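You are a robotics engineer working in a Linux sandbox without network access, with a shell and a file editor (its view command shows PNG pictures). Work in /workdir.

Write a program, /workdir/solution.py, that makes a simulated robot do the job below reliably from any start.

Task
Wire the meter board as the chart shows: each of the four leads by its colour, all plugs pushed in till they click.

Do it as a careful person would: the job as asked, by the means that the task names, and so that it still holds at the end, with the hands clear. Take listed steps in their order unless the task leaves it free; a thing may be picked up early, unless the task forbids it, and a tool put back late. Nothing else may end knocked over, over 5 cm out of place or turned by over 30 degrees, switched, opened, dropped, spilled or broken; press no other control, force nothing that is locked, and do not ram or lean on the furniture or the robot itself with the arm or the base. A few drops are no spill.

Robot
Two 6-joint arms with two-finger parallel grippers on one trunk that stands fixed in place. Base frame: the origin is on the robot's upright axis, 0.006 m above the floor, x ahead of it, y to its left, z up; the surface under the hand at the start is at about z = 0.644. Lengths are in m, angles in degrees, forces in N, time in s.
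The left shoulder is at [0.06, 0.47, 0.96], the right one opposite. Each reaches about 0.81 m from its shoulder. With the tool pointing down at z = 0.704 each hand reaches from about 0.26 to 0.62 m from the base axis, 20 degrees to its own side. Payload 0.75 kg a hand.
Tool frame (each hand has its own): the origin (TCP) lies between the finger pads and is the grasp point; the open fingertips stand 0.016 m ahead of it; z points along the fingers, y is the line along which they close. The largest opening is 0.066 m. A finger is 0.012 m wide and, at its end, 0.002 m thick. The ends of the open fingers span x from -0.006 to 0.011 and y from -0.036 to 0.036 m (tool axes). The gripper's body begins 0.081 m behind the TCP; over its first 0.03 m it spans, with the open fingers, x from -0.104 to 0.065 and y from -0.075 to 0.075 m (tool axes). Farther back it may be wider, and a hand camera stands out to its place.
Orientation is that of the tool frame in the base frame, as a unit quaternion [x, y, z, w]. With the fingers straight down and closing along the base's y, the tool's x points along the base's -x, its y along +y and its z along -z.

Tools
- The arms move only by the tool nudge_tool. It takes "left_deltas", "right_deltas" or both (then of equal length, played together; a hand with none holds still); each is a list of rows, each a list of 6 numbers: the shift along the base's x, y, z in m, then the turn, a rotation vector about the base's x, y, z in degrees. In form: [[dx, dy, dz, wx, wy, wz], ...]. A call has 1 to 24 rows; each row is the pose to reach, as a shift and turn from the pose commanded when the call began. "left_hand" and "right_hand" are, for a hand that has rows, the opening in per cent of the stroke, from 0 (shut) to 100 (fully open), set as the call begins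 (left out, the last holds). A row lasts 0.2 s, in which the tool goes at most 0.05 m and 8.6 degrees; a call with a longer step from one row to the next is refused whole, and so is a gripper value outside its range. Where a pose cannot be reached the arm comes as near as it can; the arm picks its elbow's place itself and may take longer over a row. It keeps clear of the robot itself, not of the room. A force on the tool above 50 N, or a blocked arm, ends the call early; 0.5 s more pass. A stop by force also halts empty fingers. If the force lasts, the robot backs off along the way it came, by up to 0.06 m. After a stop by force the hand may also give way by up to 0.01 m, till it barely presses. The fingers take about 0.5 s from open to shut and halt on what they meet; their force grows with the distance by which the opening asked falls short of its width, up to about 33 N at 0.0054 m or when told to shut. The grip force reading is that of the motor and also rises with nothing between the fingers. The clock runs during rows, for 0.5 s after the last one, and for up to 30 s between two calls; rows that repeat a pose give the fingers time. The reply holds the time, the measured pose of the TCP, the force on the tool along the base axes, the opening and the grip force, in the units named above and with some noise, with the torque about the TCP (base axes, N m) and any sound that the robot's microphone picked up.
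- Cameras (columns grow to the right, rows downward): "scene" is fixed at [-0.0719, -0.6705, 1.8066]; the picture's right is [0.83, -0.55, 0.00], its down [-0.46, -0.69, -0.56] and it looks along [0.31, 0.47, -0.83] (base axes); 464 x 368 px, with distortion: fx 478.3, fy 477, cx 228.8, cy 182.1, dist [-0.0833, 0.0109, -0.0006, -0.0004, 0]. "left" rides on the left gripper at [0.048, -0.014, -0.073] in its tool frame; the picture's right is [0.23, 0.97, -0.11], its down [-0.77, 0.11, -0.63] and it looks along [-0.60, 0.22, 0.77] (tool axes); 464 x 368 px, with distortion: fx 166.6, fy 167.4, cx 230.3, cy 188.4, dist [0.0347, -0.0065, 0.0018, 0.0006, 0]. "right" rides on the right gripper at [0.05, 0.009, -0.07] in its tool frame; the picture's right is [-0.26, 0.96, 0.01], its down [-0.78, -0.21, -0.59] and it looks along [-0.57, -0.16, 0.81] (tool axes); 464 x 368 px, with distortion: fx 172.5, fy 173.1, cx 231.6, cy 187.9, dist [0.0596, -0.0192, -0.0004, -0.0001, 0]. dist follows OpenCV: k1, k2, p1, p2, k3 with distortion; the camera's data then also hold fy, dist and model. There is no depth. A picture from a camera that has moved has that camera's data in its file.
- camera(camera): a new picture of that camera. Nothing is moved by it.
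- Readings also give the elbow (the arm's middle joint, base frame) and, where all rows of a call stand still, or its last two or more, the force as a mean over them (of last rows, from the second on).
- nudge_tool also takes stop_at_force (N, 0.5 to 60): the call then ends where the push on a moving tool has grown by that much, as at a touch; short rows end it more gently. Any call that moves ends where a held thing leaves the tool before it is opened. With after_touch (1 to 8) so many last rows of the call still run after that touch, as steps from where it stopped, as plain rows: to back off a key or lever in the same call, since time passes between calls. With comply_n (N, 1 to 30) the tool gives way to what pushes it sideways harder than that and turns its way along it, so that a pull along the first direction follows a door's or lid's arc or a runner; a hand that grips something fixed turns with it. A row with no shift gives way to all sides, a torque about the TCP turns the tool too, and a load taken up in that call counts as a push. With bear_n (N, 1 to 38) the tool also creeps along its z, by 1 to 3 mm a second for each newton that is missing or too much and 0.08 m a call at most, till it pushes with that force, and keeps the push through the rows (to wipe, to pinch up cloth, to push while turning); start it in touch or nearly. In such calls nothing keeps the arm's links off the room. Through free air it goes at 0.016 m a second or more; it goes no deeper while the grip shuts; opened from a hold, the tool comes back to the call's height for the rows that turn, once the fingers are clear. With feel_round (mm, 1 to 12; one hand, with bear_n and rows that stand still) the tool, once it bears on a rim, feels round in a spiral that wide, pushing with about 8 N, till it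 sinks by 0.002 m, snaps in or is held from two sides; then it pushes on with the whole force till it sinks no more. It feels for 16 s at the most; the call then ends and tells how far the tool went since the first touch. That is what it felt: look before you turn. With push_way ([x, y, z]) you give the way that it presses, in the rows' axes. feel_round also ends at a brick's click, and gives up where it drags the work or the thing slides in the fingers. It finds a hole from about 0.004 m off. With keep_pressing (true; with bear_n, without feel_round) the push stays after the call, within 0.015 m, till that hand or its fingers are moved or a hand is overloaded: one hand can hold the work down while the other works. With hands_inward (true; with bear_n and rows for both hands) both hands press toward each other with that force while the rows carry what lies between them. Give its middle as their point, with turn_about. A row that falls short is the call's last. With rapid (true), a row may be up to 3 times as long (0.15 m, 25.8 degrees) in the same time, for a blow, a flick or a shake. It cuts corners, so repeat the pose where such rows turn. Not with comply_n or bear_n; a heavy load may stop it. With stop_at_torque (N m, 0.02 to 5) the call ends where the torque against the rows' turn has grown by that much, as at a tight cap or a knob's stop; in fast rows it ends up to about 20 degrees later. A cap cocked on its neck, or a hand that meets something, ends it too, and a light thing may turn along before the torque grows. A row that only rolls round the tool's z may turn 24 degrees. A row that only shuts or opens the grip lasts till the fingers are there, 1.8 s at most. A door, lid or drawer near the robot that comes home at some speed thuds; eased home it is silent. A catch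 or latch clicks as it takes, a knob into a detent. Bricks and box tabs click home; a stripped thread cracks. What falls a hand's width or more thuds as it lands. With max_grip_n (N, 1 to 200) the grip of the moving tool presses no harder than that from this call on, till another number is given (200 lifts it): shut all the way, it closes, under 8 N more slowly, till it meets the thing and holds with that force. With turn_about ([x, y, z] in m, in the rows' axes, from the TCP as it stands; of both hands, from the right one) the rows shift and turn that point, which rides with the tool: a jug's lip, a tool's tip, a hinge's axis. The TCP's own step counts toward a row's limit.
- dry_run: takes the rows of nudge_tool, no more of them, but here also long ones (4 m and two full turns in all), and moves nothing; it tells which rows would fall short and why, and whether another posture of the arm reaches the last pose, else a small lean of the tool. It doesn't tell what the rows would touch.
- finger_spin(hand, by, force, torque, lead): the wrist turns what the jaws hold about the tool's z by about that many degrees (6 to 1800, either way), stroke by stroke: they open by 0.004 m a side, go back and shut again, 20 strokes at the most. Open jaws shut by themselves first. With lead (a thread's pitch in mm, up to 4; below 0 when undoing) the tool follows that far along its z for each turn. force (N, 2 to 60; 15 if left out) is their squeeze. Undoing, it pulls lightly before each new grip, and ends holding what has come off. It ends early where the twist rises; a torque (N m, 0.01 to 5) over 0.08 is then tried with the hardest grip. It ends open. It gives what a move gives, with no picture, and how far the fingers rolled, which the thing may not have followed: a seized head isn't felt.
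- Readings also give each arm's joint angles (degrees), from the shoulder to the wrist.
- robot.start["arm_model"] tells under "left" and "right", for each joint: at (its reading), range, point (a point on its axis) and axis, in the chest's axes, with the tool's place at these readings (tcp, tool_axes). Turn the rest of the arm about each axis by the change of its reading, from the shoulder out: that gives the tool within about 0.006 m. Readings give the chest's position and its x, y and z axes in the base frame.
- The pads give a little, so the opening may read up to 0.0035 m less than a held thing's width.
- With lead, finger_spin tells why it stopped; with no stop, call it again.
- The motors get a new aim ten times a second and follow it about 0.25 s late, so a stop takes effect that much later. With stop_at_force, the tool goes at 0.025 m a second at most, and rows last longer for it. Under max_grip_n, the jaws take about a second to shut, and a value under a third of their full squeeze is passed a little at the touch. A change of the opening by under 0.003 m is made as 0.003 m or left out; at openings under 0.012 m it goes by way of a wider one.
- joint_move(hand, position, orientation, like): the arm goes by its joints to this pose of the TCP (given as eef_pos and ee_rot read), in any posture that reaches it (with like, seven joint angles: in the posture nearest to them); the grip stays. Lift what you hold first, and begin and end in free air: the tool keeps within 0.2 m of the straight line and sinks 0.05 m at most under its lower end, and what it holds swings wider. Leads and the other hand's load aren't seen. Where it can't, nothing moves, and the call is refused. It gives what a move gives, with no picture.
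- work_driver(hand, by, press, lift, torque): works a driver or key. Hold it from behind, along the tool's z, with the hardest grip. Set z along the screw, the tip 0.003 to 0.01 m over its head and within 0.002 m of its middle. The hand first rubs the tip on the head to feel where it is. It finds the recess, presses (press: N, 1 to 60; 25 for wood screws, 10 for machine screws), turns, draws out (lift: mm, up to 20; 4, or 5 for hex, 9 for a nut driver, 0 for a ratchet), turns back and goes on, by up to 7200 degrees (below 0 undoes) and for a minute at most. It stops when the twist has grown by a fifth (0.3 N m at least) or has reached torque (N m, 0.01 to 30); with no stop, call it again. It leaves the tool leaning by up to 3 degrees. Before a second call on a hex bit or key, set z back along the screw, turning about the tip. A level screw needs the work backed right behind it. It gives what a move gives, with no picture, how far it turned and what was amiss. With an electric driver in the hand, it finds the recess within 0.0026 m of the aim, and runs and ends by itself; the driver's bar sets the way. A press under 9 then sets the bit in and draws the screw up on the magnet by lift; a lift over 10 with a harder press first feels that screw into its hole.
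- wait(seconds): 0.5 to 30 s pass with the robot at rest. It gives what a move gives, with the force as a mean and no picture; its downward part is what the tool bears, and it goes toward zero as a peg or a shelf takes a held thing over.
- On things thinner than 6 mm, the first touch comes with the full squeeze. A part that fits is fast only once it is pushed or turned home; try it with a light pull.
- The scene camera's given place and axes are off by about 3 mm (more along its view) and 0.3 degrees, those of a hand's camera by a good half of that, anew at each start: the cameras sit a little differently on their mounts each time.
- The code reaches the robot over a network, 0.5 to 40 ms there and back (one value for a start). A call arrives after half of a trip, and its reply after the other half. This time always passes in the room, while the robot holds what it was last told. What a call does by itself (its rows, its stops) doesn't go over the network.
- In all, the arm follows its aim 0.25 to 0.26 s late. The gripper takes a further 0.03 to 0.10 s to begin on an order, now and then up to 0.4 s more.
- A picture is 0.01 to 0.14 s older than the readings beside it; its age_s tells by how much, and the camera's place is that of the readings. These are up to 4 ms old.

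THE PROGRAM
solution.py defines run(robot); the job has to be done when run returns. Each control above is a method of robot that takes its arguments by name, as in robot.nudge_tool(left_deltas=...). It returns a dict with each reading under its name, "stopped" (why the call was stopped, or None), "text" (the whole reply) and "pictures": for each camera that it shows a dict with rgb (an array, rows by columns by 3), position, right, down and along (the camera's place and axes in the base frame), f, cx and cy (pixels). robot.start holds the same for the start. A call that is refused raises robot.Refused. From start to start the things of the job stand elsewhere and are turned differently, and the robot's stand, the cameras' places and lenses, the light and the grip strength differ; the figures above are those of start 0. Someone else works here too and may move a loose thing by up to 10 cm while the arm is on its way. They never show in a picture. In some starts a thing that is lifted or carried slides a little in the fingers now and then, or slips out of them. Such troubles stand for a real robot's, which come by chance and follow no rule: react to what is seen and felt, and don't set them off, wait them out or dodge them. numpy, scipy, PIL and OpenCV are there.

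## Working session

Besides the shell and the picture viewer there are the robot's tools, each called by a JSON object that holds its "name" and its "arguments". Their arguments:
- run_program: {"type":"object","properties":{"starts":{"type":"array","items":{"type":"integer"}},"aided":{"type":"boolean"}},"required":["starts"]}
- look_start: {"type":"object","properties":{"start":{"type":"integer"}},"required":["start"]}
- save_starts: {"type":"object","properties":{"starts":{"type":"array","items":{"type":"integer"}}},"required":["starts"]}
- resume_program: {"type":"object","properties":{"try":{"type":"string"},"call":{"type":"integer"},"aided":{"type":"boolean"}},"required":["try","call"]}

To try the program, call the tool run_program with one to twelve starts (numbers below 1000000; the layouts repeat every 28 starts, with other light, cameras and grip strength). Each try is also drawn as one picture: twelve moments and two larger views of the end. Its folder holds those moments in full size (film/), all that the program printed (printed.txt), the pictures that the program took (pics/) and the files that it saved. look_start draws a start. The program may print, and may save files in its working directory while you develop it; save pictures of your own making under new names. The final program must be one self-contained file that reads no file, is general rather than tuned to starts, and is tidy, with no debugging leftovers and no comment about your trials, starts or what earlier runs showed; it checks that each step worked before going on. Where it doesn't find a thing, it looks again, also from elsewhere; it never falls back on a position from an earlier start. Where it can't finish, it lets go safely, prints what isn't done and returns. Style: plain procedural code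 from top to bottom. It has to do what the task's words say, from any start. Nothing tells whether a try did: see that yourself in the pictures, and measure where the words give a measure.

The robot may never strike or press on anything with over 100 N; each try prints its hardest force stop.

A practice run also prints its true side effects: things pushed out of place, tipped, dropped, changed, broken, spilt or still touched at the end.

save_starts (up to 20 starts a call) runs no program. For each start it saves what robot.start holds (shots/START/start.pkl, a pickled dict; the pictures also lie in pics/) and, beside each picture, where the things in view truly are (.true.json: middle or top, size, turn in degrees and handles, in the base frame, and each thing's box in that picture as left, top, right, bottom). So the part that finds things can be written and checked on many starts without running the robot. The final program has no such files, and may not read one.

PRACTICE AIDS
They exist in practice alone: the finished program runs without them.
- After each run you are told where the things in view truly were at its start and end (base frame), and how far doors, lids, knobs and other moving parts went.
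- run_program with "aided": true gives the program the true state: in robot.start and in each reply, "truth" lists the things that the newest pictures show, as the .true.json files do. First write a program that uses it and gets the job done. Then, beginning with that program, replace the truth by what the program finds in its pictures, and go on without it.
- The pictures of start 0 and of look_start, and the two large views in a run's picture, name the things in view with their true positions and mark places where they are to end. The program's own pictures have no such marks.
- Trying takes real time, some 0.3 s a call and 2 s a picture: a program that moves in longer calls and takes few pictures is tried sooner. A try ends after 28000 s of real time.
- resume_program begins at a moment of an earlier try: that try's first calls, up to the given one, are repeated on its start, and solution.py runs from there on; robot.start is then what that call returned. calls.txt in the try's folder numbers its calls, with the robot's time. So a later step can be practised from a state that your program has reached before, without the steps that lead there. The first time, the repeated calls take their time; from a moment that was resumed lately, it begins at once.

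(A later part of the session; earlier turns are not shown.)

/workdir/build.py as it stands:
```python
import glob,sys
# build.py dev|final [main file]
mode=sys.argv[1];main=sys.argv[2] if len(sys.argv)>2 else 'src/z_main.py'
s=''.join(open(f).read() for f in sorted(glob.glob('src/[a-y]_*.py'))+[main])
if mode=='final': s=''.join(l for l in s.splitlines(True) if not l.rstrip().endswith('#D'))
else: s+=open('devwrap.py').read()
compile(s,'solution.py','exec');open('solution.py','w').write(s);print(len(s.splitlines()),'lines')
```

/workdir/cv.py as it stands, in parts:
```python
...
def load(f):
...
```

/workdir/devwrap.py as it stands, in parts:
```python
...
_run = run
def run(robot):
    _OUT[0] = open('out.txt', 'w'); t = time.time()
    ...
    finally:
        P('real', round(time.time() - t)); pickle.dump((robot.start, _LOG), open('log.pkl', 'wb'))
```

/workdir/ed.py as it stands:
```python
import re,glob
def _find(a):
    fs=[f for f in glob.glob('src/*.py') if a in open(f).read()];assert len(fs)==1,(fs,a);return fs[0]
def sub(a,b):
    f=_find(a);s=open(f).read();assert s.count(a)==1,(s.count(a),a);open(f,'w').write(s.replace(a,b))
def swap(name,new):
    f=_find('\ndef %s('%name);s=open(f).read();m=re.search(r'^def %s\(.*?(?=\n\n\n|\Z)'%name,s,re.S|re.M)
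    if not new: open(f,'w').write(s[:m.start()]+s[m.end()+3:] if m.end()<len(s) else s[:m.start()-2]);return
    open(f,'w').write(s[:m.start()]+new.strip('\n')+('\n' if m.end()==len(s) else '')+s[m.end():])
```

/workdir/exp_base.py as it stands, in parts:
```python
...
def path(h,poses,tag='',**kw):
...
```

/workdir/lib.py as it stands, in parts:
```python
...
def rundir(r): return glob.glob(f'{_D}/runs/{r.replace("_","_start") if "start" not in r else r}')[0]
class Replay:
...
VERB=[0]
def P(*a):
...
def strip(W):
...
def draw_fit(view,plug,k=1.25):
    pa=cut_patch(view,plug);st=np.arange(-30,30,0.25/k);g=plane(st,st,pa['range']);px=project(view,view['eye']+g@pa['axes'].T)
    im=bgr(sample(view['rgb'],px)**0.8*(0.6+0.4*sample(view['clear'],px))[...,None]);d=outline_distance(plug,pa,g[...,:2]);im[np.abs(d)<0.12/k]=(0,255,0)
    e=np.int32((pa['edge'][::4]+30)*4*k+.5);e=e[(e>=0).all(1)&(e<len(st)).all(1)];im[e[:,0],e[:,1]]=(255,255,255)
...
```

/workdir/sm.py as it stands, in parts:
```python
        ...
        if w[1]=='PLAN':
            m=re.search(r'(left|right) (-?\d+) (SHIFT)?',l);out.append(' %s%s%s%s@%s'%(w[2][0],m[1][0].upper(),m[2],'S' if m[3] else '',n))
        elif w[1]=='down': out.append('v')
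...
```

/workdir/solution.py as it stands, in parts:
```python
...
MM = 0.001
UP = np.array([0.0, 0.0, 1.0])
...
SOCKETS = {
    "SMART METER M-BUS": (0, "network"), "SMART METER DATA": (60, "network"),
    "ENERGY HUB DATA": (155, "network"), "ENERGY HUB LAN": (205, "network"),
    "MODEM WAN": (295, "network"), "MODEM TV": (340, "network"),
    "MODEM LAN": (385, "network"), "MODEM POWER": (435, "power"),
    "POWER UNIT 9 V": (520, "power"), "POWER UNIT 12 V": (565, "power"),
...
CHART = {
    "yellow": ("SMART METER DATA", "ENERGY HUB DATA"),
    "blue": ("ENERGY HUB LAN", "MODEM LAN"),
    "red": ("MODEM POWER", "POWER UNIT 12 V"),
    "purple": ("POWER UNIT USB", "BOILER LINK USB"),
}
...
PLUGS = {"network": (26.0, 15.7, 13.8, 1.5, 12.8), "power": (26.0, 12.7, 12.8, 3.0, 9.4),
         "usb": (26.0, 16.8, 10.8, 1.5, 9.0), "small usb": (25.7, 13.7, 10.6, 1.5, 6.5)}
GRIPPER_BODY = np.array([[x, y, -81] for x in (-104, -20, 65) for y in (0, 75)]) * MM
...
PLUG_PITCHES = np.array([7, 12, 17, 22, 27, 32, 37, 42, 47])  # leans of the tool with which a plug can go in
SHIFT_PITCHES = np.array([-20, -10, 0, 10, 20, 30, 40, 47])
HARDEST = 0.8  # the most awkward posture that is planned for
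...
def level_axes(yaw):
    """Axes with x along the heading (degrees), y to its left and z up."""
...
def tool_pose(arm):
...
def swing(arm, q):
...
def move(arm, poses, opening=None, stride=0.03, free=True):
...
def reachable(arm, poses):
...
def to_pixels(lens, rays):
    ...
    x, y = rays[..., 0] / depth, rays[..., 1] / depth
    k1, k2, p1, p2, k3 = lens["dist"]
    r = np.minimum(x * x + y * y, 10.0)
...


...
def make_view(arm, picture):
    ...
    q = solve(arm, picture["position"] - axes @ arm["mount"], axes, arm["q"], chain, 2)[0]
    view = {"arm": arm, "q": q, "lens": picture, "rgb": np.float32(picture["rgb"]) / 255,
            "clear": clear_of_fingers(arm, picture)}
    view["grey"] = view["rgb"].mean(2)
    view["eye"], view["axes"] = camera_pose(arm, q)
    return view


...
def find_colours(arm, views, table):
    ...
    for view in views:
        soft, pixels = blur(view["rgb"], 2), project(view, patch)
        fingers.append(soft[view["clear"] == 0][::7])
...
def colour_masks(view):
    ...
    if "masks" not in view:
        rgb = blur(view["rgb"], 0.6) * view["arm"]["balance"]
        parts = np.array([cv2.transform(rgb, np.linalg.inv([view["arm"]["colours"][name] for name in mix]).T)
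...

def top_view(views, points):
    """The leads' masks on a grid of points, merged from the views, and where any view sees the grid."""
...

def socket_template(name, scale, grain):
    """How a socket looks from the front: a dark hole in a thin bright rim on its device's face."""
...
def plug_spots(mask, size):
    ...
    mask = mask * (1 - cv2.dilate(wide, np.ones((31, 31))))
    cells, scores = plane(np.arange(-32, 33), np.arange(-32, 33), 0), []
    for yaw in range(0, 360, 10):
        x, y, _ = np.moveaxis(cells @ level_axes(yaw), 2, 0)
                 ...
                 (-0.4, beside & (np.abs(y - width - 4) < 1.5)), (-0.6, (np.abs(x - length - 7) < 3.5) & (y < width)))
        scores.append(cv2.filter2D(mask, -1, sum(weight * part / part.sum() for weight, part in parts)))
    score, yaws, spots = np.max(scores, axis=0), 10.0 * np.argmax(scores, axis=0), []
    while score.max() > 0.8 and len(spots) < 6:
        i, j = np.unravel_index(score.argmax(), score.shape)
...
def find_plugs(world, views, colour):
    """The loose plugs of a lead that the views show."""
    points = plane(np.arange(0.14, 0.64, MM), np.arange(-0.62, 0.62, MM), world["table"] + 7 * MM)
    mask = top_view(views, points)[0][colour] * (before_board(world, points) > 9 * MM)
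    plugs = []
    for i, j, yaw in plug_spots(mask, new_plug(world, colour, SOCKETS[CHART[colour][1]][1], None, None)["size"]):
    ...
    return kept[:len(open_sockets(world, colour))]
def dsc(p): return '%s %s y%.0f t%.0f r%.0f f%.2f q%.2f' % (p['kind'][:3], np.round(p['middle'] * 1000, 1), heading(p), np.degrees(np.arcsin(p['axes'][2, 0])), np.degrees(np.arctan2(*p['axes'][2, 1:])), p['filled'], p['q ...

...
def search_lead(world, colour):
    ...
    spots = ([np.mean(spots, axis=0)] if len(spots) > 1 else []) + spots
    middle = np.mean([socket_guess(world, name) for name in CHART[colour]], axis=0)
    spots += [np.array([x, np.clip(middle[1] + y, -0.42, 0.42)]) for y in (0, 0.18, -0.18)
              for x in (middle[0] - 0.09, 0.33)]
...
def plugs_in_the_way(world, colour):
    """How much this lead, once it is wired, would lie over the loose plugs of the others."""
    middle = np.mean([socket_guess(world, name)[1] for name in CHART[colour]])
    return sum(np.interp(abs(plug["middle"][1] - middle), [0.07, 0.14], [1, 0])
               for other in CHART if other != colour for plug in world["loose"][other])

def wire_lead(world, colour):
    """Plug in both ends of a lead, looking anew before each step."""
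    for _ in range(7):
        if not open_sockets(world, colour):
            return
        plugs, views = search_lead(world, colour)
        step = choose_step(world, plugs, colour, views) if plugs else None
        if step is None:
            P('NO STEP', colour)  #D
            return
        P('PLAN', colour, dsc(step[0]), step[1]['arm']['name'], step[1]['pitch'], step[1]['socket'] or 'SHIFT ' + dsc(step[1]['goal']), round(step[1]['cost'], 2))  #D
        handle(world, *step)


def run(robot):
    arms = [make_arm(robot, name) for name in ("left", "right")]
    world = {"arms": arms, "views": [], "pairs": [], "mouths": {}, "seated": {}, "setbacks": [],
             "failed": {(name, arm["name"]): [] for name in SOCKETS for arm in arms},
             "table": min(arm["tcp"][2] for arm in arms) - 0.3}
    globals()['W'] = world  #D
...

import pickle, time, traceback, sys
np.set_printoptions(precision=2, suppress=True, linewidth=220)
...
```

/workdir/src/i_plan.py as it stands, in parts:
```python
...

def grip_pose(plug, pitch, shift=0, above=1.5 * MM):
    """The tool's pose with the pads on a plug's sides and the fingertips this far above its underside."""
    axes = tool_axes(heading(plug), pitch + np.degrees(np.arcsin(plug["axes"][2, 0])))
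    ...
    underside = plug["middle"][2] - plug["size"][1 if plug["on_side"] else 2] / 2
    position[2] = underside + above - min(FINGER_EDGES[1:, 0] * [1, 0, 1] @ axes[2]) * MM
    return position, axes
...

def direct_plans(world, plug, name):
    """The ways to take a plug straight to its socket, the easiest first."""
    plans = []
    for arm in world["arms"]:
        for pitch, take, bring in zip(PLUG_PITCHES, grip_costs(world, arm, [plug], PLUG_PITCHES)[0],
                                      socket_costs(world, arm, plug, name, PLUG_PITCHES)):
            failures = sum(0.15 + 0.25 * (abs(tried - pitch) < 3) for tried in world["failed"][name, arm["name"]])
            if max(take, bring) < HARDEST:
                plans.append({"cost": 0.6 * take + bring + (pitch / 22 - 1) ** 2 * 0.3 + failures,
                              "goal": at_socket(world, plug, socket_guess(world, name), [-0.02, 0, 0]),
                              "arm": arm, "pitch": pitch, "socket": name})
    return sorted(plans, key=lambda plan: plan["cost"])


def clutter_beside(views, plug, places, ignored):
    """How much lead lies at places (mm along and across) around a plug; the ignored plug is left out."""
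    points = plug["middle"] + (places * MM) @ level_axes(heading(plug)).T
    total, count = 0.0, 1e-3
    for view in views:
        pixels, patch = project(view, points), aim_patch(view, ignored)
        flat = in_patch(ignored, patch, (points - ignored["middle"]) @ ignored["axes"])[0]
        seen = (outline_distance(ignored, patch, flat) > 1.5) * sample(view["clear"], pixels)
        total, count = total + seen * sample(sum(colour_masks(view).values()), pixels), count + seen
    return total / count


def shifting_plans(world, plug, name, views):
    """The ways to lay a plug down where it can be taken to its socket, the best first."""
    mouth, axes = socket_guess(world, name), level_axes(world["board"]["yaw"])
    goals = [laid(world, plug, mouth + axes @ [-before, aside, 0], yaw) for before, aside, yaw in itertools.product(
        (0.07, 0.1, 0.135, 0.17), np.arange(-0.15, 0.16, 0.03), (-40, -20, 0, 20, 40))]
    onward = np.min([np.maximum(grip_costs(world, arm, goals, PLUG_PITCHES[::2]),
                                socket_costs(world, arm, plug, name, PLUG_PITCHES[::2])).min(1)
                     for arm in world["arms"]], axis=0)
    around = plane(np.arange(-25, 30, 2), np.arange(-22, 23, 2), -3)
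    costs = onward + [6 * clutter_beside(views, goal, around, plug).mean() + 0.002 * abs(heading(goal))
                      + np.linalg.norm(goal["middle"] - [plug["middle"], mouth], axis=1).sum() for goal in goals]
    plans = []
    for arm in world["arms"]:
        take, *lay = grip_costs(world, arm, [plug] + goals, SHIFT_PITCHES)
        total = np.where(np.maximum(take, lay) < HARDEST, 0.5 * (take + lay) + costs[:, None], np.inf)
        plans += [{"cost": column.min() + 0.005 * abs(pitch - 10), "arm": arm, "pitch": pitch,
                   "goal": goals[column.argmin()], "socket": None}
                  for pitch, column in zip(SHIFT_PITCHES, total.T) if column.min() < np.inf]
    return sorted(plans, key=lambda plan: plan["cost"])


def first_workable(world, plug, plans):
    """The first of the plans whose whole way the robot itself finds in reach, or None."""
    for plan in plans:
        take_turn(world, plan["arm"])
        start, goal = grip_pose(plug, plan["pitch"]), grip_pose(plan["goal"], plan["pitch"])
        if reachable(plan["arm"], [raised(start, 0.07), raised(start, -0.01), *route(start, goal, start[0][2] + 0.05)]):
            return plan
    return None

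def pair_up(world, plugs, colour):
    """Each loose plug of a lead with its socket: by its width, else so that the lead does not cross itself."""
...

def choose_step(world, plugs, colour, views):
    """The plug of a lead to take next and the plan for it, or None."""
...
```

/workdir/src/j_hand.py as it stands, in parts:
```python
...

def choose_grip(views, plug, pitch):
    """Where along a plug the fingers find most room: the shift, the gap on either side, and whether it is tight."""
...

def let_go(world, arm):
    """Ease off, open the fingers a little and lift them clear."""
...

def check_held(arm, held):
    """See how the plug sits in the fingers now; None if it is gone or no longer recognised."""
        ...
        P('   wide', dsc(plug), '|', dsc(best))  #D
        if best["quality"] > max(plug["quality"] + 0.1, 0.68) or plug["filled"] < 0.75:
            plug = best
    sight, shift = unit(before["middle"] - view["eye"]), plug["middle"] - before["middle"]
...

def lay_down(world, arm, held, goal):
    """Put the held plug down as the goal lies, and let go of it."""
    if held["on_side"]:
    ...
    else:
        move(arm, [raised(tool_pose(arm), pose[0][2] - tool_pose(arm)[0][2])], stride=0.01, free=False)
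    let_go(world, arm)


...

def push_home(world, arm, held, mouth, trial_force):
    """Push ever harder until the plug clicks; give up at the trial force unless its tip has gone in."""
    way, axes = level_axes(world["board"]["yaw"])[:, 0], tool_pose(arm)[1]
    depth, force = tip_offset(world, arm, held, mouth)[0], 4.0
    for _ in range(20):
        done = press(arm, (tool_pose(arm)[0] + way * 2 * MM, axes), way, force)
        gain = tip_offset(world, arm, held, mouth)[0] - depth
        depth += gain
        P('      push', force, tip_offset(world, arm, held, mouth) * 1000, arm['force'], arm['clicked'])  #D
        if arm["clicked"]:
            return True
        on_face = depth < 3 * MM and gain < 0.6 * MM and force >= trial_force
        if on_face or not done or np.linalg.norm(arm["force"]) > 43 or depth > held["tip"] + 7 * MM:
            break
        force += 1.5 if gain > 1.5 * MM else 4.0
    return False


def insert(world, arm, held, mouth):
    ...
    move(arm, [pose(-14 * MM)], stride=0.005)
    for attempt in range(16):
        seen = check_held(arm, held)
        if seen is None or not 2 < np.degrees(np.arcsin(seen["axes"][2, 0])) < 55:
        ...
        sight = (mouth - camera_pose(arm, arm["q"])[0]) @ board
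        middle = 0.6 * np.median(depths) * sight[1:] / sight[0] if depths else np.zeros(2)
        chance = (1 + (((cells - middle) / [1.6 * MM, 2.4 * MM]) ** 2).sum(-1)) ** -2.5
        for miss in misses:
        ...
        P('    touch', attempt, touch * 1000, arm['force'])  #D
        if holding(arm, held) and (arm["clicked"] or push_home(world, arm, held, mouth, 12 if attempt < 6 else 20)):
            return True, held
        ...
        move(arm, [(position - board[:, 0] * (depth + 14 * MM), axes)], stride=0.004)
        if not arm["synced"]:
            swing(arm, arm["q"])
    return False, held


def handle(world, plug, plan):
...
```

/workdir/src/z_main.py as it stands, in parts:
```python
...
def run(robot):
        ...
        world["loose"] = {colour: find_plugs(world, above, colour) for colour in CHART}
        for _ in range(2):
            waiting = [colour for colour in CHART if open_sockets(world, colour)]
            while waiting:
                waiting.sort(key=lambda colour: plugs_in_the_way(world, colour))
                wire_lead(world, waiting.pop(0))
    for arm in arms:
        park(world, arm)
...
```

```bash
cd /workdir && cp -r src src_v1 && cat > e1.py <<'EOF'
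from ed import *
# ---- memory
sub('''    view = {"arm": arm, "q": q, "lens": picture, "rgb": np.float32(picture["rgb"]) / 255,
            "clear": clear_of_fingers(arm, picture)}
    view["grey"] = view["rgb"].mean(2)
''','''    view = {"arm": arm, "q": q, "lens": picture, "grey": picture["rgb"].mean(2, dtype=np.float32) / 255,
            "clear": clear_of_fingers(arm, picture)}
''')
sub('soft, pixels = blur(view["rgb"], 2), project(view, patch)','soft, pixels = blur(np.float32(view["lens"]["rgb"]), 2), project(view, patch)')
sub('rgb = blur(view["rgb"], 0.6) * view["arm"]["balance"]','rgb = blur(np.float32(view["lens"]["rgb"]) / 255, 0.6) * view["arm"]["balance"]')
swap('top_view','''
def top_view(views, points, colour):
    """A lead's mask on a grid of points, merged from the views."""
    total, weights, points = 0.0, 1e-9, np.float32(points)
    for view in views:
        sights = (points - np.float32(view["eye"])) @ np.float32(view["axes"])
        pixels = to_pixels(view["lens"], sights)
        weight = (sample(view["clear"], pixels) > 0.9) / (sights ** 2).sum(-1) ** 4
        total, weights = total + weight * sample(colour_masks(view)[colour], pixels), weights + weight
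    return np.float32(total / weights)
''')
sub('k1, k2, p1, p2, k3 = lens["dist"]','k1, k2, p1, p2, k3 = map(float, lens["dist"])')
sub('''    cells, scores = plane(np.arange(-32, 33), np.arange(-32, 33), 0), []
''','''    cells, score, yaws, spots = plane(np.arange(-32, 33), np.arange(-32, 33), 0), 0 * mask, 0 * mask, []
''')
sub('''        scores.append(cv2.filter2D(mask, -1, sum(weight * part / part.sum() for weight, part in parts)))
    score, yaws, spots = np.max(scores, axis=0), 10.0 * np.argmax(scores, axis=0), []
''','''        match = cv2.filter2D(mask, -1, sum(weight * part / part.sum() for weight, part in parts))
        score, yaws = np.maximum(score, match), np.where(match > score, yaw, yaws)
''')
sub('''    points = plane(np.arange(0.14, 0.64, MM), np.arange(-0.62, 0.62, MM), world["table"] + 7 * MM)
    mask = top_view(views, points)[0][colour] * (before_board(world, points) > 9 * MM)
''','''    x, y, _ = between_sockets(world, colour)
    points = plane(np.arange(0.14, x + 0.04, MM), np.arange(y - 0.38, y + 0.38, MM), world["table"] + 7 * MM)
    mask = top_view(views, points, colour) * (before_board(world, points) > 5 * MM)
''')
sub('''def socket_template(''','''def between_sockets(world, colour):
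    return np.mean([socket_guess(world, name) for name in CHART[colour]], axis=0)


def socket_template(''')
sub('''    middle = np.mean([socket_guess(world, name) for name in CHART[colour]], axis=0)
    spots +=''','''    middle = between_sockets(world, colour)
    spots +=''')
sub('''    middle = np.mean([socket_guess(world, name)[1] for name in CHART[colour]])
''','''    middle = between_sockets(world, colour)[1]
''')
# ---- leads as handles
sub('''"small usb": (25.7, 13.7, 10.6, 1.5, 6.5)}''','''"small usb": (25.7, 13.7, 10.6, 1.5, 6.5),
         "lead": (26.0, 7.0, 4.0, 1.5, 0.0)}''')
sub('''def dsc(p):''','''

def lead_stretches(world, views, plug):
    """Stretches of the lead behind a plug, each described like a plug, by which it can be pulled."""
    steps = np.arange(-130, 131) * MM
    points = plane(steps, steps, 0) + np.r_[plug["middle"][:2], world["table"] + 2 * MM]
    mask, way = blur(top_view(views, points, plug["colour"]), 0.8), np.radians(heading(plug) + 180)
    trail, bends = [130 + 21 * np.array([np.cos(way), np.sin(way)])], np.radians(np.arange(-24, 25, 3))
    for _ in range(22):
        directions = np.c_[np.cos(way + bends), np.sin(way + bends)]
        probes = trail[-1] + directions[:, None] * np.arange(3, 13, 3)[:, None]
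        score = sample(mask, probes[..., ::-1]).mean(1) - 0.2 * np.abs(bends)
        if score.max() < 0.2:
            break
        way += bends[score.argmax()]
        trail.append(trail[-1] + 4 * directions[score.argmax()])
    stretches = []
    for i in range(3, len(trail) - 2, 3):
        yaw = np.degrees(np.arctan2(*(trail[i - 2] - trail[i + 2])[::-1]))
        stretch = new_plug(world, plug["colour"], "lead", points[0, 0] + np.r_[trail[i], 0] * MM, level_axes(yaw))
        stretches.append(dict(stretch, on_side=False, behind=(21 + 4 * i) * MM))
    return stretches
def dsc(p):''')
s=open('src/i_plan.py').read()
s=s[:s.index('def clutter_beside')]+'''def clutter_beside(views, plug, places, ignored):
    """How much lead lies at places (mm along and across) around a plug; the ignored plug is left out."""
    points = plug["middle"] + (places * MM) @ level_axes(heading(plug)).T
    total, count = 0.0, 1e-3
    for view in views:
        pixels, patch = project(view, points), aim_patch(view, ignored)
        flat = in_patch(ignored, patch, (points - ignored["middle"]) @ ignored["axes"])[0]
        seen = (outline_distance(ignored, patch, flat) > 1.5) * sample(view["clear"], pixels)
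        total = total + seen * sum(sample(mask, pixels) for mask in colour_masks(view).values())
        count = count + seen
    return total / count


def choose_grip(views, plug, pitch):
    """Where along a plug the fingers find most room: how crowded it is there, the shift and the gap on either side."""
    xs, gaps = np.arange(-20, 21), np.arange(1, 15)
    sides = [clutter_beside(views, plug, plane(xs, side * (plug["size"][1] / MM / 2 + gaps), -2), plug)
             for side in (1, -1)]
    choices = []
    for shift in range(-7 - grip_place(pitch), 1 if 0 < pitch < 15 else 4):
        taken = [(clutter[np.abs(xs - grip_place(pitch) - shift + 2) <= 10] > 0.4).mean(0) for clutter in sides]
        free = np.array([np.argmax(np.r_[row, 1] > 0.1) for row in taken])
        choices.append((np.sum(taken / gaps) + 0.01 * abs(shift), shift, free))
    crowded, shift, free = min(choices, key=lambda choice: choice[0])
    return crowded, shift, np.clip(np.maximum(free - 5, free / 2 - 1), 2, 8) * MM


def under_leads(world, point, mouths=()):
    """1 under a lead that hangs from a seated plug or would hang from one of the mouths, 0 well clear of them."""
    places = [plug["middle"] for plug in world["seated"].values()] + list(mouths)
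    offsets = [(place - point) @ level_axes(world["board"]["yaw"]) for place in places]
    return max((np.interp(np.hypot(max(before - 0.09, 0), aside), [0.012, 0.04], [1, 0])
                for before, aside, _ in offsets), default=0.0)


def hindrance(world, views, plug):
    """How much speaks against a grip here: things beside it, leads over it and grips that came to nothing."""
    setbacks = sum(np.linalg.norm(spot - plug["middle"]) < 15 * MM for spot in world["setbacks"])
    return choose_grip(views, plug, 22)[0] + under_leads(world, plug["middle"]) + 0.7 * setbacks


def resting_places(world, plug, name, views):
    """Ways for a plug to lie before its socket, and how poor each is as a start for plugging it in."""
    mouth, axes, yaws = socket_guess(world, name), level_axes(world["board"]["yaw"]), (-50, -25, 0, 25, 50)
    goals = [laid(world, plug, mouth + axes @ [-before, aside, 0], yaw) for before, aside, yaw in itertools.product(
        (0.08, 0.105, 0.135, 0.17), np.arange(-0.15, 0.16, 0.025), yaws)]
    onward = np.min([np.maximum(grip_costs(world, arm, goals, PLUG_PITCHES[::2]),
                                socket_costs(world, arm, plug, name, PLUG_PITCHES[::2])).min(1)
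                     for arm in world["arms"]], axis=0).reshape(-1, len(yaws))
    # Once let go, the springy lead turns a plug away from its other end.
    onward = np.log1p(onward + onward[:, [-1 if name == CHART[plug["colour"]][0] else 0]]).ravel() / 1.5
    around = plane(np.arange(-25, 30, 2), np.arange(-22, 23, 2), -3)
    return goals, onward + [6 * clutter_beside(views, goal, around, plug).mean() + under_leads(world, goal["middle"])
                            + 0.002 * abs(heading(goal)) + np.linalg.norm(goal["middle"] - mouth) for goal in goals]


def shifting_plans(world, part, goals, costs):
    """The ways to bring a plug to one of the goals by taking this part: the plug or a stretch of its lead."""
    goals = [laid(world, part, goal["middle"] - goal["axes"][:, 0] * part.get("behind", 0), heading(goal))
             for goal in goals]
    costs = costs + [np.interp(np.linalg.norm(goal["middle"] - part["middle"]), [0.02, 0.04], [1, 0])
                     + np.interp(goal["middle"][0], [0.26, 0.3], [3, 0]) for goal in goals]
    plans = []
    for arm in world["arms"]:
        take = grip_costs(world, arm, [part], SHIFT_PITCHES)[0]
        for pitch, cost in zip(SHIFT_PITCHES[take < HARDEST], take[take < HARDEST]):
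            lay = grip_costs(world, arm, goals, [pitch])[:, 0]
            total = np.where(lay < HARDEST, 0.5 * cost + 0.3 * lay + costs + 0.005 * abs(pitch - 10), np.inf)
            if total.min() < np.inf:
                plans.append({"cost": total.min(), "arm": arm, "pitch": pitch, "goal": goals[total.argmin()],
                              "socket": None})
    return plans


def first_workable(world, plans):
    """The cheapest of the plans whose whole way the robot itself finds in reach, or None."""
    for plan in sorted(plans, key=lambda plan: plan["cost"])[:25]:
        take_turn(world, plan["arm"])
        start, goal = grip_pose(plan["part"], plan["pitch"]), grip_pose(plan["goal"], plan["pitch"])
        if reachable(plan["arm"], [raised(start, 0.07), raised(start, -0.01), *route(start, goal, start[0][2] + 0.05)]):
            return plan
    return None


'''+s[s.index('def pair_up'):s.index('def choose_step')]+'''def harm_to_other_end(world, plugs, plug, name):
    """How badly plugging in this end first would leave the other: dragged to the board, crossed or overhung."""
    mouth, harm = socket_guess(world, name), 0.0
    for other in plugs:
        if other is not plug:
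            before = before_board(world, other["middle"]) - 0.5 * before_board(world, plug["middle"])
            aside = (other["middle"] - mouth)[1] * np.sign((between_sockets(world, plug["colour"]) - mouth)[1])
            harm += np.interp(before, [0, 0.06], [0.6, 0]) + np.interp(aside, [0, 0.04], [0.5, 0])
    return harm


def choose_step(world, plugs, colour, views):
    """The best next step for a lead: plug an end in, or first move it to a better place. None if there is none."""
    pairs, plans = pair_up(world, plugs, colour), []
    for plug, name in pairs:
        extra = hindrance(world, views, plug) + harm_to_other_end(world, plugs, plug, name) - 0.5 * plug["quality"]
        plans += [dict(plan, cost=plan["cost"] + extra, plug=plug, part=plug)
                  for plan in direct_plans(world, plug, name)]
    easy = first_workable(world, [plan for plan in plans if plan["cost"] < 0.6])
    if easy:
        return easy
    for plug, name in pairs:
        goals, costs = resting_places(world, plug, name, views)
        for part in [plug] + lead_stretches(world, views, plug):
            extra = hindrance(world, views, part) + (0.3 + 4 * part["behind"] if part is not plug else 0)
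            extra += 0.4 + 0.25 * world["moves"].count(name)
            plans += [dict(plan, cost=plan["cost"] + extra, plug=plug, part=part, toward=name)
                      for plan in shifting_plans(world, part, goals, costs)]
    return first_workable(world, plans)
'''
open('src/i_plan.py','w').write(s)
j=open('src/j_hand.py').read();j=j[:j.index('def choose_grip')]+j[j.index('def let_go'):];open('src/j_hand.py','w').write(j)
sub('def under_leads(world, point, mouths=()):\n    """1 under a lead that hangs from a seated plug or would hang from one of the mouths, 0 well clear of them."""\n    places = [plug["middle"] for plug in world["seated"].values()] + list(mouths)\n    offsets = [(place - point) @ level_axes(world["board"]["yaw"]) for place in places]',
    'def under_leads(world, point):\n    """1 under a lead that hangs from a seated plug, 0 well clear of them all."""\n    offsets = [(plug["middle"] - point) @ level_axes(world["board"]["yaw"]) for plug in world["seated"].values()]')
swap('direct_plans','''
def direct_plans(world, plug, name):
    """The ways to take a plug straight to its socket."""
    plans, goal = [], at_socket(world, plug, socket_guess(world, name), [-0.02, 0, 0])
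    for arm in world["arms"]:
        for pitch, take, bring in zip(PLUG_PITCHES, grip_costs(world, arm, [plug], PLUG_PITCHES)[0],
                                      socket_costs(world, arm, plug, name, PLUG_PITCHES)):
            tried = sum(0.1 + 0.15 * (step["pitch"] == pitch) for step in world["steps"]
                        if step["direct"] and step["socket"] == name and step["arm"] is arm)
            if max(take, bring) < HARDEST:
                plans.append({"cost": 0.5 * take + 0.6 * bring + 0.25 * (pitch / 22 - 1) ** 2 + tried,
                              "arm": arm, "pitch": pitch, "goal": goal, "direct": True})
    return plans
''')
sub('''                              "socket": None})''','''                              "direct": False})''')
sub('plug=plug, part=plug)','plug=plug, part=plug, socket=name)')
sub('part=part, toward=name)','part=part, socket=name)')
sub('world["moves"].count(name)','sum(step["socket"] == name for step in world["steps"])')
sub('''"setbacks": [],
             "failed": {(name, arm["name"]): [] for name in SOCKETS for arm in arms},
''','''"setbacks": [], "steps": [],
''')
swap('wire_lead','''
def wire_lead(world, colour):
    """Plug in both ends of a lead, looking anew before each step."""
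    for _ in range(8):
        if not open_sockets(world, colour):
            return
        plugs, views = search_lead(world, colour)
        step = choose_step(world, plugs, colour, views) if plugs else None
        if step is None:
            P('NO STEP', colour)  #D
            return
        P('PLAN', colour, dsc(step['part']), step['arm']['name'], step['pitch'], step['socket'] if step['direct'] else 'SHIFT ' + dsc(step['goal']), round(step['cost'], 2))  #D
        world["steps"].append(step)
        if not (move_plug if step["part"] is step["plug"] else pull_lead)(world, step):
            world["setbacks"].append(step["part"]["middle"])
''')
swap('pick','''
def lower(arm, pose):
    """Bring the open fingers down to a pose; give how far above it they stopped."""
    correction, height = np.zeros(3), np.inf
    for _ in range(3):
        aim = pose[0] + correction, pose[1]
        move(arm, [raised(aim, 0.022), aim], stride=0.006, free=False)
        miss = tool_pose(arm)[0] - pose[0]
        P('   down', miss * 1000, arm['force'])  #D
        blocked, height = abs(miss[2] - height) < 0.6 * MM, miss[2]
        if np.linalg.norm(miss[:2]) < 3 * MM and (abs(height) < 1.8 * MM or blocked):
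            break
        correction -= np.clip(0.7 * miss, -2 * MM, 2 * MM)
    return height


def pick(world, arm, plug, pitch):
    """Look closely at a plug and take it by its sides; give it in tool axes, or None."""
    views = []
    for height, back in ((0.075, 0.0006 * pitch), (0.032, 0.0)):
        position, axes = raised(grip_pose(plug, pitch), height)
        pose = position - level_axes(heading(plug))[:, 0] * back, axes
        if not travel(arm, pose, world["table"] + (0.0 if views else 0.11), 45 if views else 60):
            return None
        views.append(look(arm))
        plug = best_lying(world, plug["colour"], plug["middle"], heading(plug), views, (False, True))
        P('   close', dsc(plug), plug['size'] / plug['scale'], plug['on_side'])  #D
        if plug["quality"] < 0.3:
            return None
    _, shift, gaps = choose_grip(views, plug, pitch)
    P('   grip', _, shift, gaps * 1000)  #D
    position, axes = grip_pose(plug, pitch, shift)
    set_fingers(arm, plug["size"][2 if plug["on_side"] else 1] + gaps.sum())
    held, short = None, lower(arm, (position + axes[:, 1] * (gaps[0] - gaps[1]) / 2, axes))
    if short < 5 * MM:
        set_fingers(arm, 0)
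        held = identify(world, arm, plug, views)
    if held is None:
        let_go(world, arm)
        return None
    return dict(held, firm=short < 2.5 * MM)
''')
sub('''def grip_pose(plug, pitch, shift=0, above=1.5 * MM):
    """The tool's pose with the pads on a plug's sides and the fingertips this far above its underside."""''','''def grip_pose(plug, pitch, shift=0):
    """The tool's pose with the pads on a plug's sides and the fingertips just above its underside."""''')
sub('underside + above - min','underside + 1.5 * MM - min')
swap('handle','''
def move_plug(world, step):
    """Take a plug into its socket, or to a better place on the table; tell whether it could be taken."""
    arm, name, plug, goal = step["arm"], step["socket"], step["plug"], step["goal"]
    if step["direct"] and mouth_of(world, arm, name) is None:
        return False
    held = pick(world, arm, plug, step["pitch"])
    if held is None:
        return False
    lift_out(world, arm)
    if step["direct"]:
        if held["kind"] != SOCKETS[name][1]:
            name = next(other for other in CHART[plug["colour"]] if other != name)
        mouth, yaw = world["mouths"].get((name, arm["name"])), world["board"]["yaw"]
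        goal = laid(world, plug, socket_guess(world, name) - level_axes(yaw)[:, 0] * 0.08, yaw)
        if mouth is not None and held["firm"] and not held["on_side"]:
            clicked, held = insert(world, arm, held, mouth)
            if clicked:
                P('SEATED', name, arm['name'], step['pitch'], (tip_offset(world, arm, held, mouth) - [held['tip'], 0, 0]) * 1000)  #D
                world["seated"][name] = at_socket(world, held, mouth, [held["tip"], 0, 0])
                world["loose"][plug["colour"]] = [end for end in world["loose"][plug["colour"]] if end is not plug]
                let_go(world, arm)
                return True
    if holding(arm, held):
        lay_down(world, arm, held, goal)
    let_go(world, arm)
    plug["middle"] = goal["middle"]
    return True


def pull_lead(world, step):
    """Pinch the lead behind a plug and draw the plug out to a better place; tell whether the lead was caught."""
    arm, stretch, goal = step["arm"], step["part"], step["goal"]
    pose = raised(grip_pose(stretch, step["pitch"]), -3 * MM)
    if not travel(arm, raised(pose, 0.04), world["table"] + 0.11, 28):
        return False
    lower(arm, pose)
    set_fingers(arm, 0)
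    P('   shut lead', arm['width'] * 1000)  #D
    caught = 1 * MM < arm["width"] < 5.5 * MM
    if caught:
        held, (position, axes) = as_held(arm, stretch), tool_pose(arm)
        move(arm, [(position + 0.012 * UP - stretch["axes"][:, 0] * 0.04, axes)], stride=0.012)
        lay_down(world, arm, held, dict(goal, middle=goal["middle"] + 3 * MM * UP))
        step["plug"]["middle"] = goal["middle"] + goal["axes"][:, 0] * stretch["behind"]
    let_go(world, arm)
    return caught
''')
sub('''stride=0.01, free=False)
    let_go(world, arm)
''','''stride=0.01, free=False)
''')
sub('"""Put the held plug down as the goal lies, and let go of it."""','"""Put the held plug down as the goal lies, or straight down where that is out of reach."""')
sub('def lay_down(world, arm, held, goal)','def lay_down(arm, held, goal)')
sub('        lay_down(world, arm, held, goal)','        lay_down(arm, held, goal)')
sub('lay_down(world, arm, held, dict','lay_down(arm, held, dict')
sub('''def check_held(''','''def lift_out(world, arm):
    """Lift the held plug off the table, drawing it away from the board if it is near it."""
    position, axes = tool_pose(arm)
    back = level_axes(world["board"]["yaw"])[:, 0] * max(0.06 - before_board(world, position), 0)
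    move(arm, [(position + 0.03 * UP - back, axes)], stride=0.012)


def check_held(''')
sub('''        if best["quality"] > max(plug["quality"] + 0.1, 0.68) or plug["filled"] < 0.75:
''','''        # Glare on a plug's top face looks like a dipped tip, so that takes a better fit to be believed.
        dipped = best["axes"][2, 0] < before["axes"][2, 0] and plug["filled"] > 0.75
        if best["quality"] > max(plug["quality"] + 0.08, 0.66 * dipped):
''')
sub('''        middle = 0.6 * np.median(depths) * sight[1:] / sight[0] if depths else np.zeros(2)
''','''        middle = np.array([0, 0.4 * MM]) + 0.5 * np.median(depths or [0]) * sight[1:] / sight[0]
''')
swap('push_home','''
def push_home(world, arm, held, mouth, trial_force):
    """Push ever harder until the plug clicks; give up at the trial force unless its tip has gone in."""
    way, axes = level_axes(world["board"]["yaw"])[:, 0], tool_pose(arm)[1]
    tip = touch = tip_offset(world, arm, held, mouth)
    force = 4.0
    while force < 42 and not arm["clicked"]:
        done = press(arm, (tool_pose(arm)[0] + way * 2 * MM, axes), way, force)
        gain, tip = tip_offset(world, arm, held, mouth)[0] - tip[0], tip_offset(world, arm, held, mouth)
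        P('      push', force, tip * 1000, arm['force'], arm['clicked'])  #D
        on_face = tip[0] < 3 * MM and gain < 0.6 * MM and force >= trial_force
        astray = tip[0] > held["tip"] + 7 * MM or np.linalg.norm(tip[1:] - touch[1:]) > 4.5 * MM
        if on_face or astray or not done or np.linalg.norm(arm["force"]) > 43:
            break
        force += 1.5 if gain > 1.5 * MM else 4.0
    return arm["clicked"]
''')
sub('(arm["clicked"] or push_home(world, arm, held, mouth, 12 if attempt < 6 else 20))','push_home(world, arm, held, mouth, 12 if attempt < 5 else 20)')
sub('''    for attempt in range(16):
        seen''','''    for attempt in range(11):
        seen''')
sub('''        if not arm["synced"]:
            swing(arm, arm["q"])
    return False, held''','''        if not arm["synced"]:
            swing(arm, arm["q"])
        if len(misses) - len(depths) > 2:
            break
    return False, held''')
EOF
python3 e1.py && sed -i "s/sample(view\['rgb'\],px)/sample(np.float32(view['lens']['rgb'])\/255,px)/" lib.py && cat > t4.py <<'EOF'
# offline planning test on the stuck states of run 011 (worlds rebuilt with the code of that run)
import sys,pickle,os,resource
from lib import *
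import lib
for r,stop,c in (('011_4',204,'red'),('011_5',259,'purple'),('011_9',136,'purple')):
    f='v/W_%s.pkl'%r
    if not os.path.exists(f):
        G={};src=open(rundir(r)+'/solution.py').read();exec(src[:src.index('import pickle, time')],G);G['P']=lambda *a:0
        o=G['choose_step']
        def cs(w,p,c,v): w['last']=(p,v);return o(w,p,c,v)
        G['choose_step']=cs
        try: G['run'](Replay(r,stop))
        except Done: pass
        W=strip(G['W']);W['views']=[];pickle.dump(W,open(f,'wb'))
    W=pickle.load(open(f,'rb'));W['steps']=[];VERB[0]=1;t=time.time()
    p,v=W['last'];p=find_plugs(W,v,c)
    for s in [p[0]]+lead_stretches(W,v,p[0]): print(np.round(s['middle']*1000),round(heading(s)),round(hindrance(W,v,s),2),[grip_costs(W,a,[s],SHIFT_PITCHES).min().round(2) for a in W['arms']])
    def fw(w,plans):
        for q in sorted(plans,key=lambda q:q['cost'])[:3]: print('  ',round(q['cost'],2),q['arm']['name'],q['pitch'],q['part'].get('behind'),np.round(q['goal']['middle']*1000),heading(q['goal']))
    lib.first_workable=fw;choose_step(W,p,c,v);print(time.time()-t)
EOF
python3 t4.py
```

```text
   found red ['pow [443.6 -52.6 656. ] y77 t-0 r-3 f0.99 q0.85']
[444. -53. 656.] 77 0.04 [np.float64(63.58), np.float64(3.24)]
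[438. -85. 653.] 77 1.0 [np.float64(230.97), np.float64(2.61)]
[434. -96. 653.] 67 1.64 [np.float64(183.49), np.float64(0.84)]
[ 428. -107.  653.] 62 1.75 [np.float64(207.12), np.float64(0.48)]
[ 423. -118.  653.] 65 0.57 [np.float64(250.21), np.float64(0.37)]
[ 418. -129.  653.] 63 0.13 [np.float64(265.72), np.float64(0.0)]
[ 412. -139.  653.] 56 0.0 [np.float64(278.39), np.float64(0.0)]
   1.22 right 0 0.093 [ 324. -188.  653.] 0.0
   1.22 right 10 0.093 [ 333. -148.  653.] -25.0
   1.3 right 10 0.081 [ 344. -153.  653.] -25.0
2.7489523887634277
   found purple ['usb [ 507.  -289.5  753.4] y9 t-0 r2 f0.98 q0.70']
[ 507. -290.  753.] 9 0.53 [np.float64(238.26), np.float64(0.97)]
[ 474. -294.  750.] 1 0.61 [np.float64(227.54), np.float64(0.0)]
[ 462. -293.  750.] -14 0.56 [np.float64(197.87), np.float64(0.0)]
[ 451. -288.  750.] -29 0.37 [np.float64(156.75), np.float64(0.0)]
[ 441. -281.  750.] -35 0.11 [np.float64(155.27), np.float64(0.0)]
[ 432. -274.  750.] -32 0.0 [np.float64(146.19), np.float64(0.0)]
[ 421. -269.  750.] -26 0.0 [np.float64(141.86), np.float64(0.0)]
   1.11 right 10 0.081 [ 367. -222.  750.] 0.0
   1.16 right 0 0.081 [ 367. -222.  750.] 0.0
   1.16 right 10 0.093 [ 355. -222.  750.] 0.0
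4.233875274658203
   found purple ['sma [ 434.4 -270.   749.8] y44 t-0 r1 f0.99 q0.58']
[ 434. -270.  750.] 44 1.75 [np.float64(199.7), np.float64(1.15)]
[ 411. -293.  746.] 44 0.28 [np.float64(213.23), np.float64(0.07)]
[ 402. -301.  746.] 42 0.0 [np.float64(219.45), np.float64(0.06)]
[ 393. -309.  746.] 39 0.0 [np.float64(226.49), np.float64(0.06)]
[ 383. -316.  746.] 36 0.0 [np.float64(232.21), np.float64(0.06)]
[ 374. -323.  746.] 34 0.0 [np.float64(237.41), np.float64(0.06)]
[ 363. -330.  746.] 28 0.0 [np.float64(244.51), np.float64(0.06)]
   1.09 right 0 0.045 [ 354. -354.  746.] 0.0
   1.11 right 10 0.045 [ 361. -204.  746.] 0.0
   1.15 right 0 0.057 [ 342. -354.  746.] 0.0
2.6713638305664062
```

```bash
cd /workdir && cat > e1.py <<'EOF'
from ed import *
sub('''world["seated"][name] = at_socket(world, held, mouth, [held["tip"], 0, 0])''','''world["seated"][name] = dict(at_socket(world, held, mouth, [held["tip"], 0, 0]), step=step)''')
sub('''def run(robot):''','''def check_seated(world, name):
    """See whether a plug is still in its socket, and push it home again if it has come part of the way out."""
    seated = world["seated"].pop(name)
    arm, pitch = seated["step"]["arm"], seated["step"]["pitch"]
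    take_turn(world, arm)
    views, plug, out = [], seated, 0.0
    for stand in ((60, 0, 65), (45, 0, 40)):
        views += look_at_socket(world, arm, name, [stand])
        if views:
            plug = fit_plug(seated, views, np.array([4, 1, 0.7, 1, 1, 2, 0.1, 0.3, 0.3]))
            out = (seated["middle"] - plug["middle"]) @ seated["axes"][:, 0]
            P('   check', name, dsc(plug), round(out * 1000, 1))  #D
            if plug["filled"] > 0.8 and out < 4 * MM:
                break
    else:
        if views and not (plug["filled"] > 0.8 and push_again(world, arm, plug, pitch, name)):
            P('LOST', name)  #D
            return
    world["seated"][name] = seated


def run(robot):''')
sub('''def pull_lead(''','''def push_again(world, arm, plug, pitch, name):
    """Take a plug that hangs in its socket and push it home; tell whether it is in."""
    pose, mouth = grip_pose(plug, pitch), world["mouths"][name, arm["name"]]
    if not travel(arm, raised(pose, 0.04), pose[0][2] + 0.06, 45):
        return False
    lower(arm, pose)
    set_fingers(arm, 0)
    held = as_held(arm, plug)
    home = holding(arm, held) and (push_home(world, arm, held, mouth, 30)
                                   or tip_offset(world, arm, held, mouth)[0] > held["tip"] - 4 * MM)
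    P('AGAIN', name, home)  #D
    let_go(world, arm)
    return home


def pull_lead(''')
sub('''        for _ in range(2):
            waiting = [colour for colour in CHART if open_sockets(world, colour)]
            while waiting:
                waiting.sort(key=lambda colour: plugs_in_the_way(world, colour))
                wire_lead(world, waiting.pop(0))
''','''        waiting = list(CHART)
        for _ in range(3):
            while waiting:
                waiting.sort(key=lambda colour: plugs_in_the_way(world, colour))
                wire_lead(world, waiting.pop(0))
            for name in sorted(world["seated"], key=SOCKETS.get):
                check_seated(world, name)
            waiting = [colour for colour in CHART if open_sockets(world, colour)]
            if not waiting:
                break
''')
EOF
python3 e1.py && sed -i "s/P('real', round(time.time() - t))/import resource; P('real', round(time.time() - t), 'cpu', round(time.process_time()), 'MB', resource.getrusage(0).ru_maxrss >> 10)/" devwrap.py && sed -i "s/out.append(' %s%s%s%s@%s'%(w\[2\]\[0\],m\[1\]\[0\].upper(),m\[2\],'S' if m\[3\] else '',n))/out.append(' %s%s%s%s@%s'%(w[2][0],m[1][0].upper(),m[2],('D' if w[3]=='lea' else 'S') if m[3] else '',n))/" sm.py && python3 build.py dev
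```

```text
1548 lines
```

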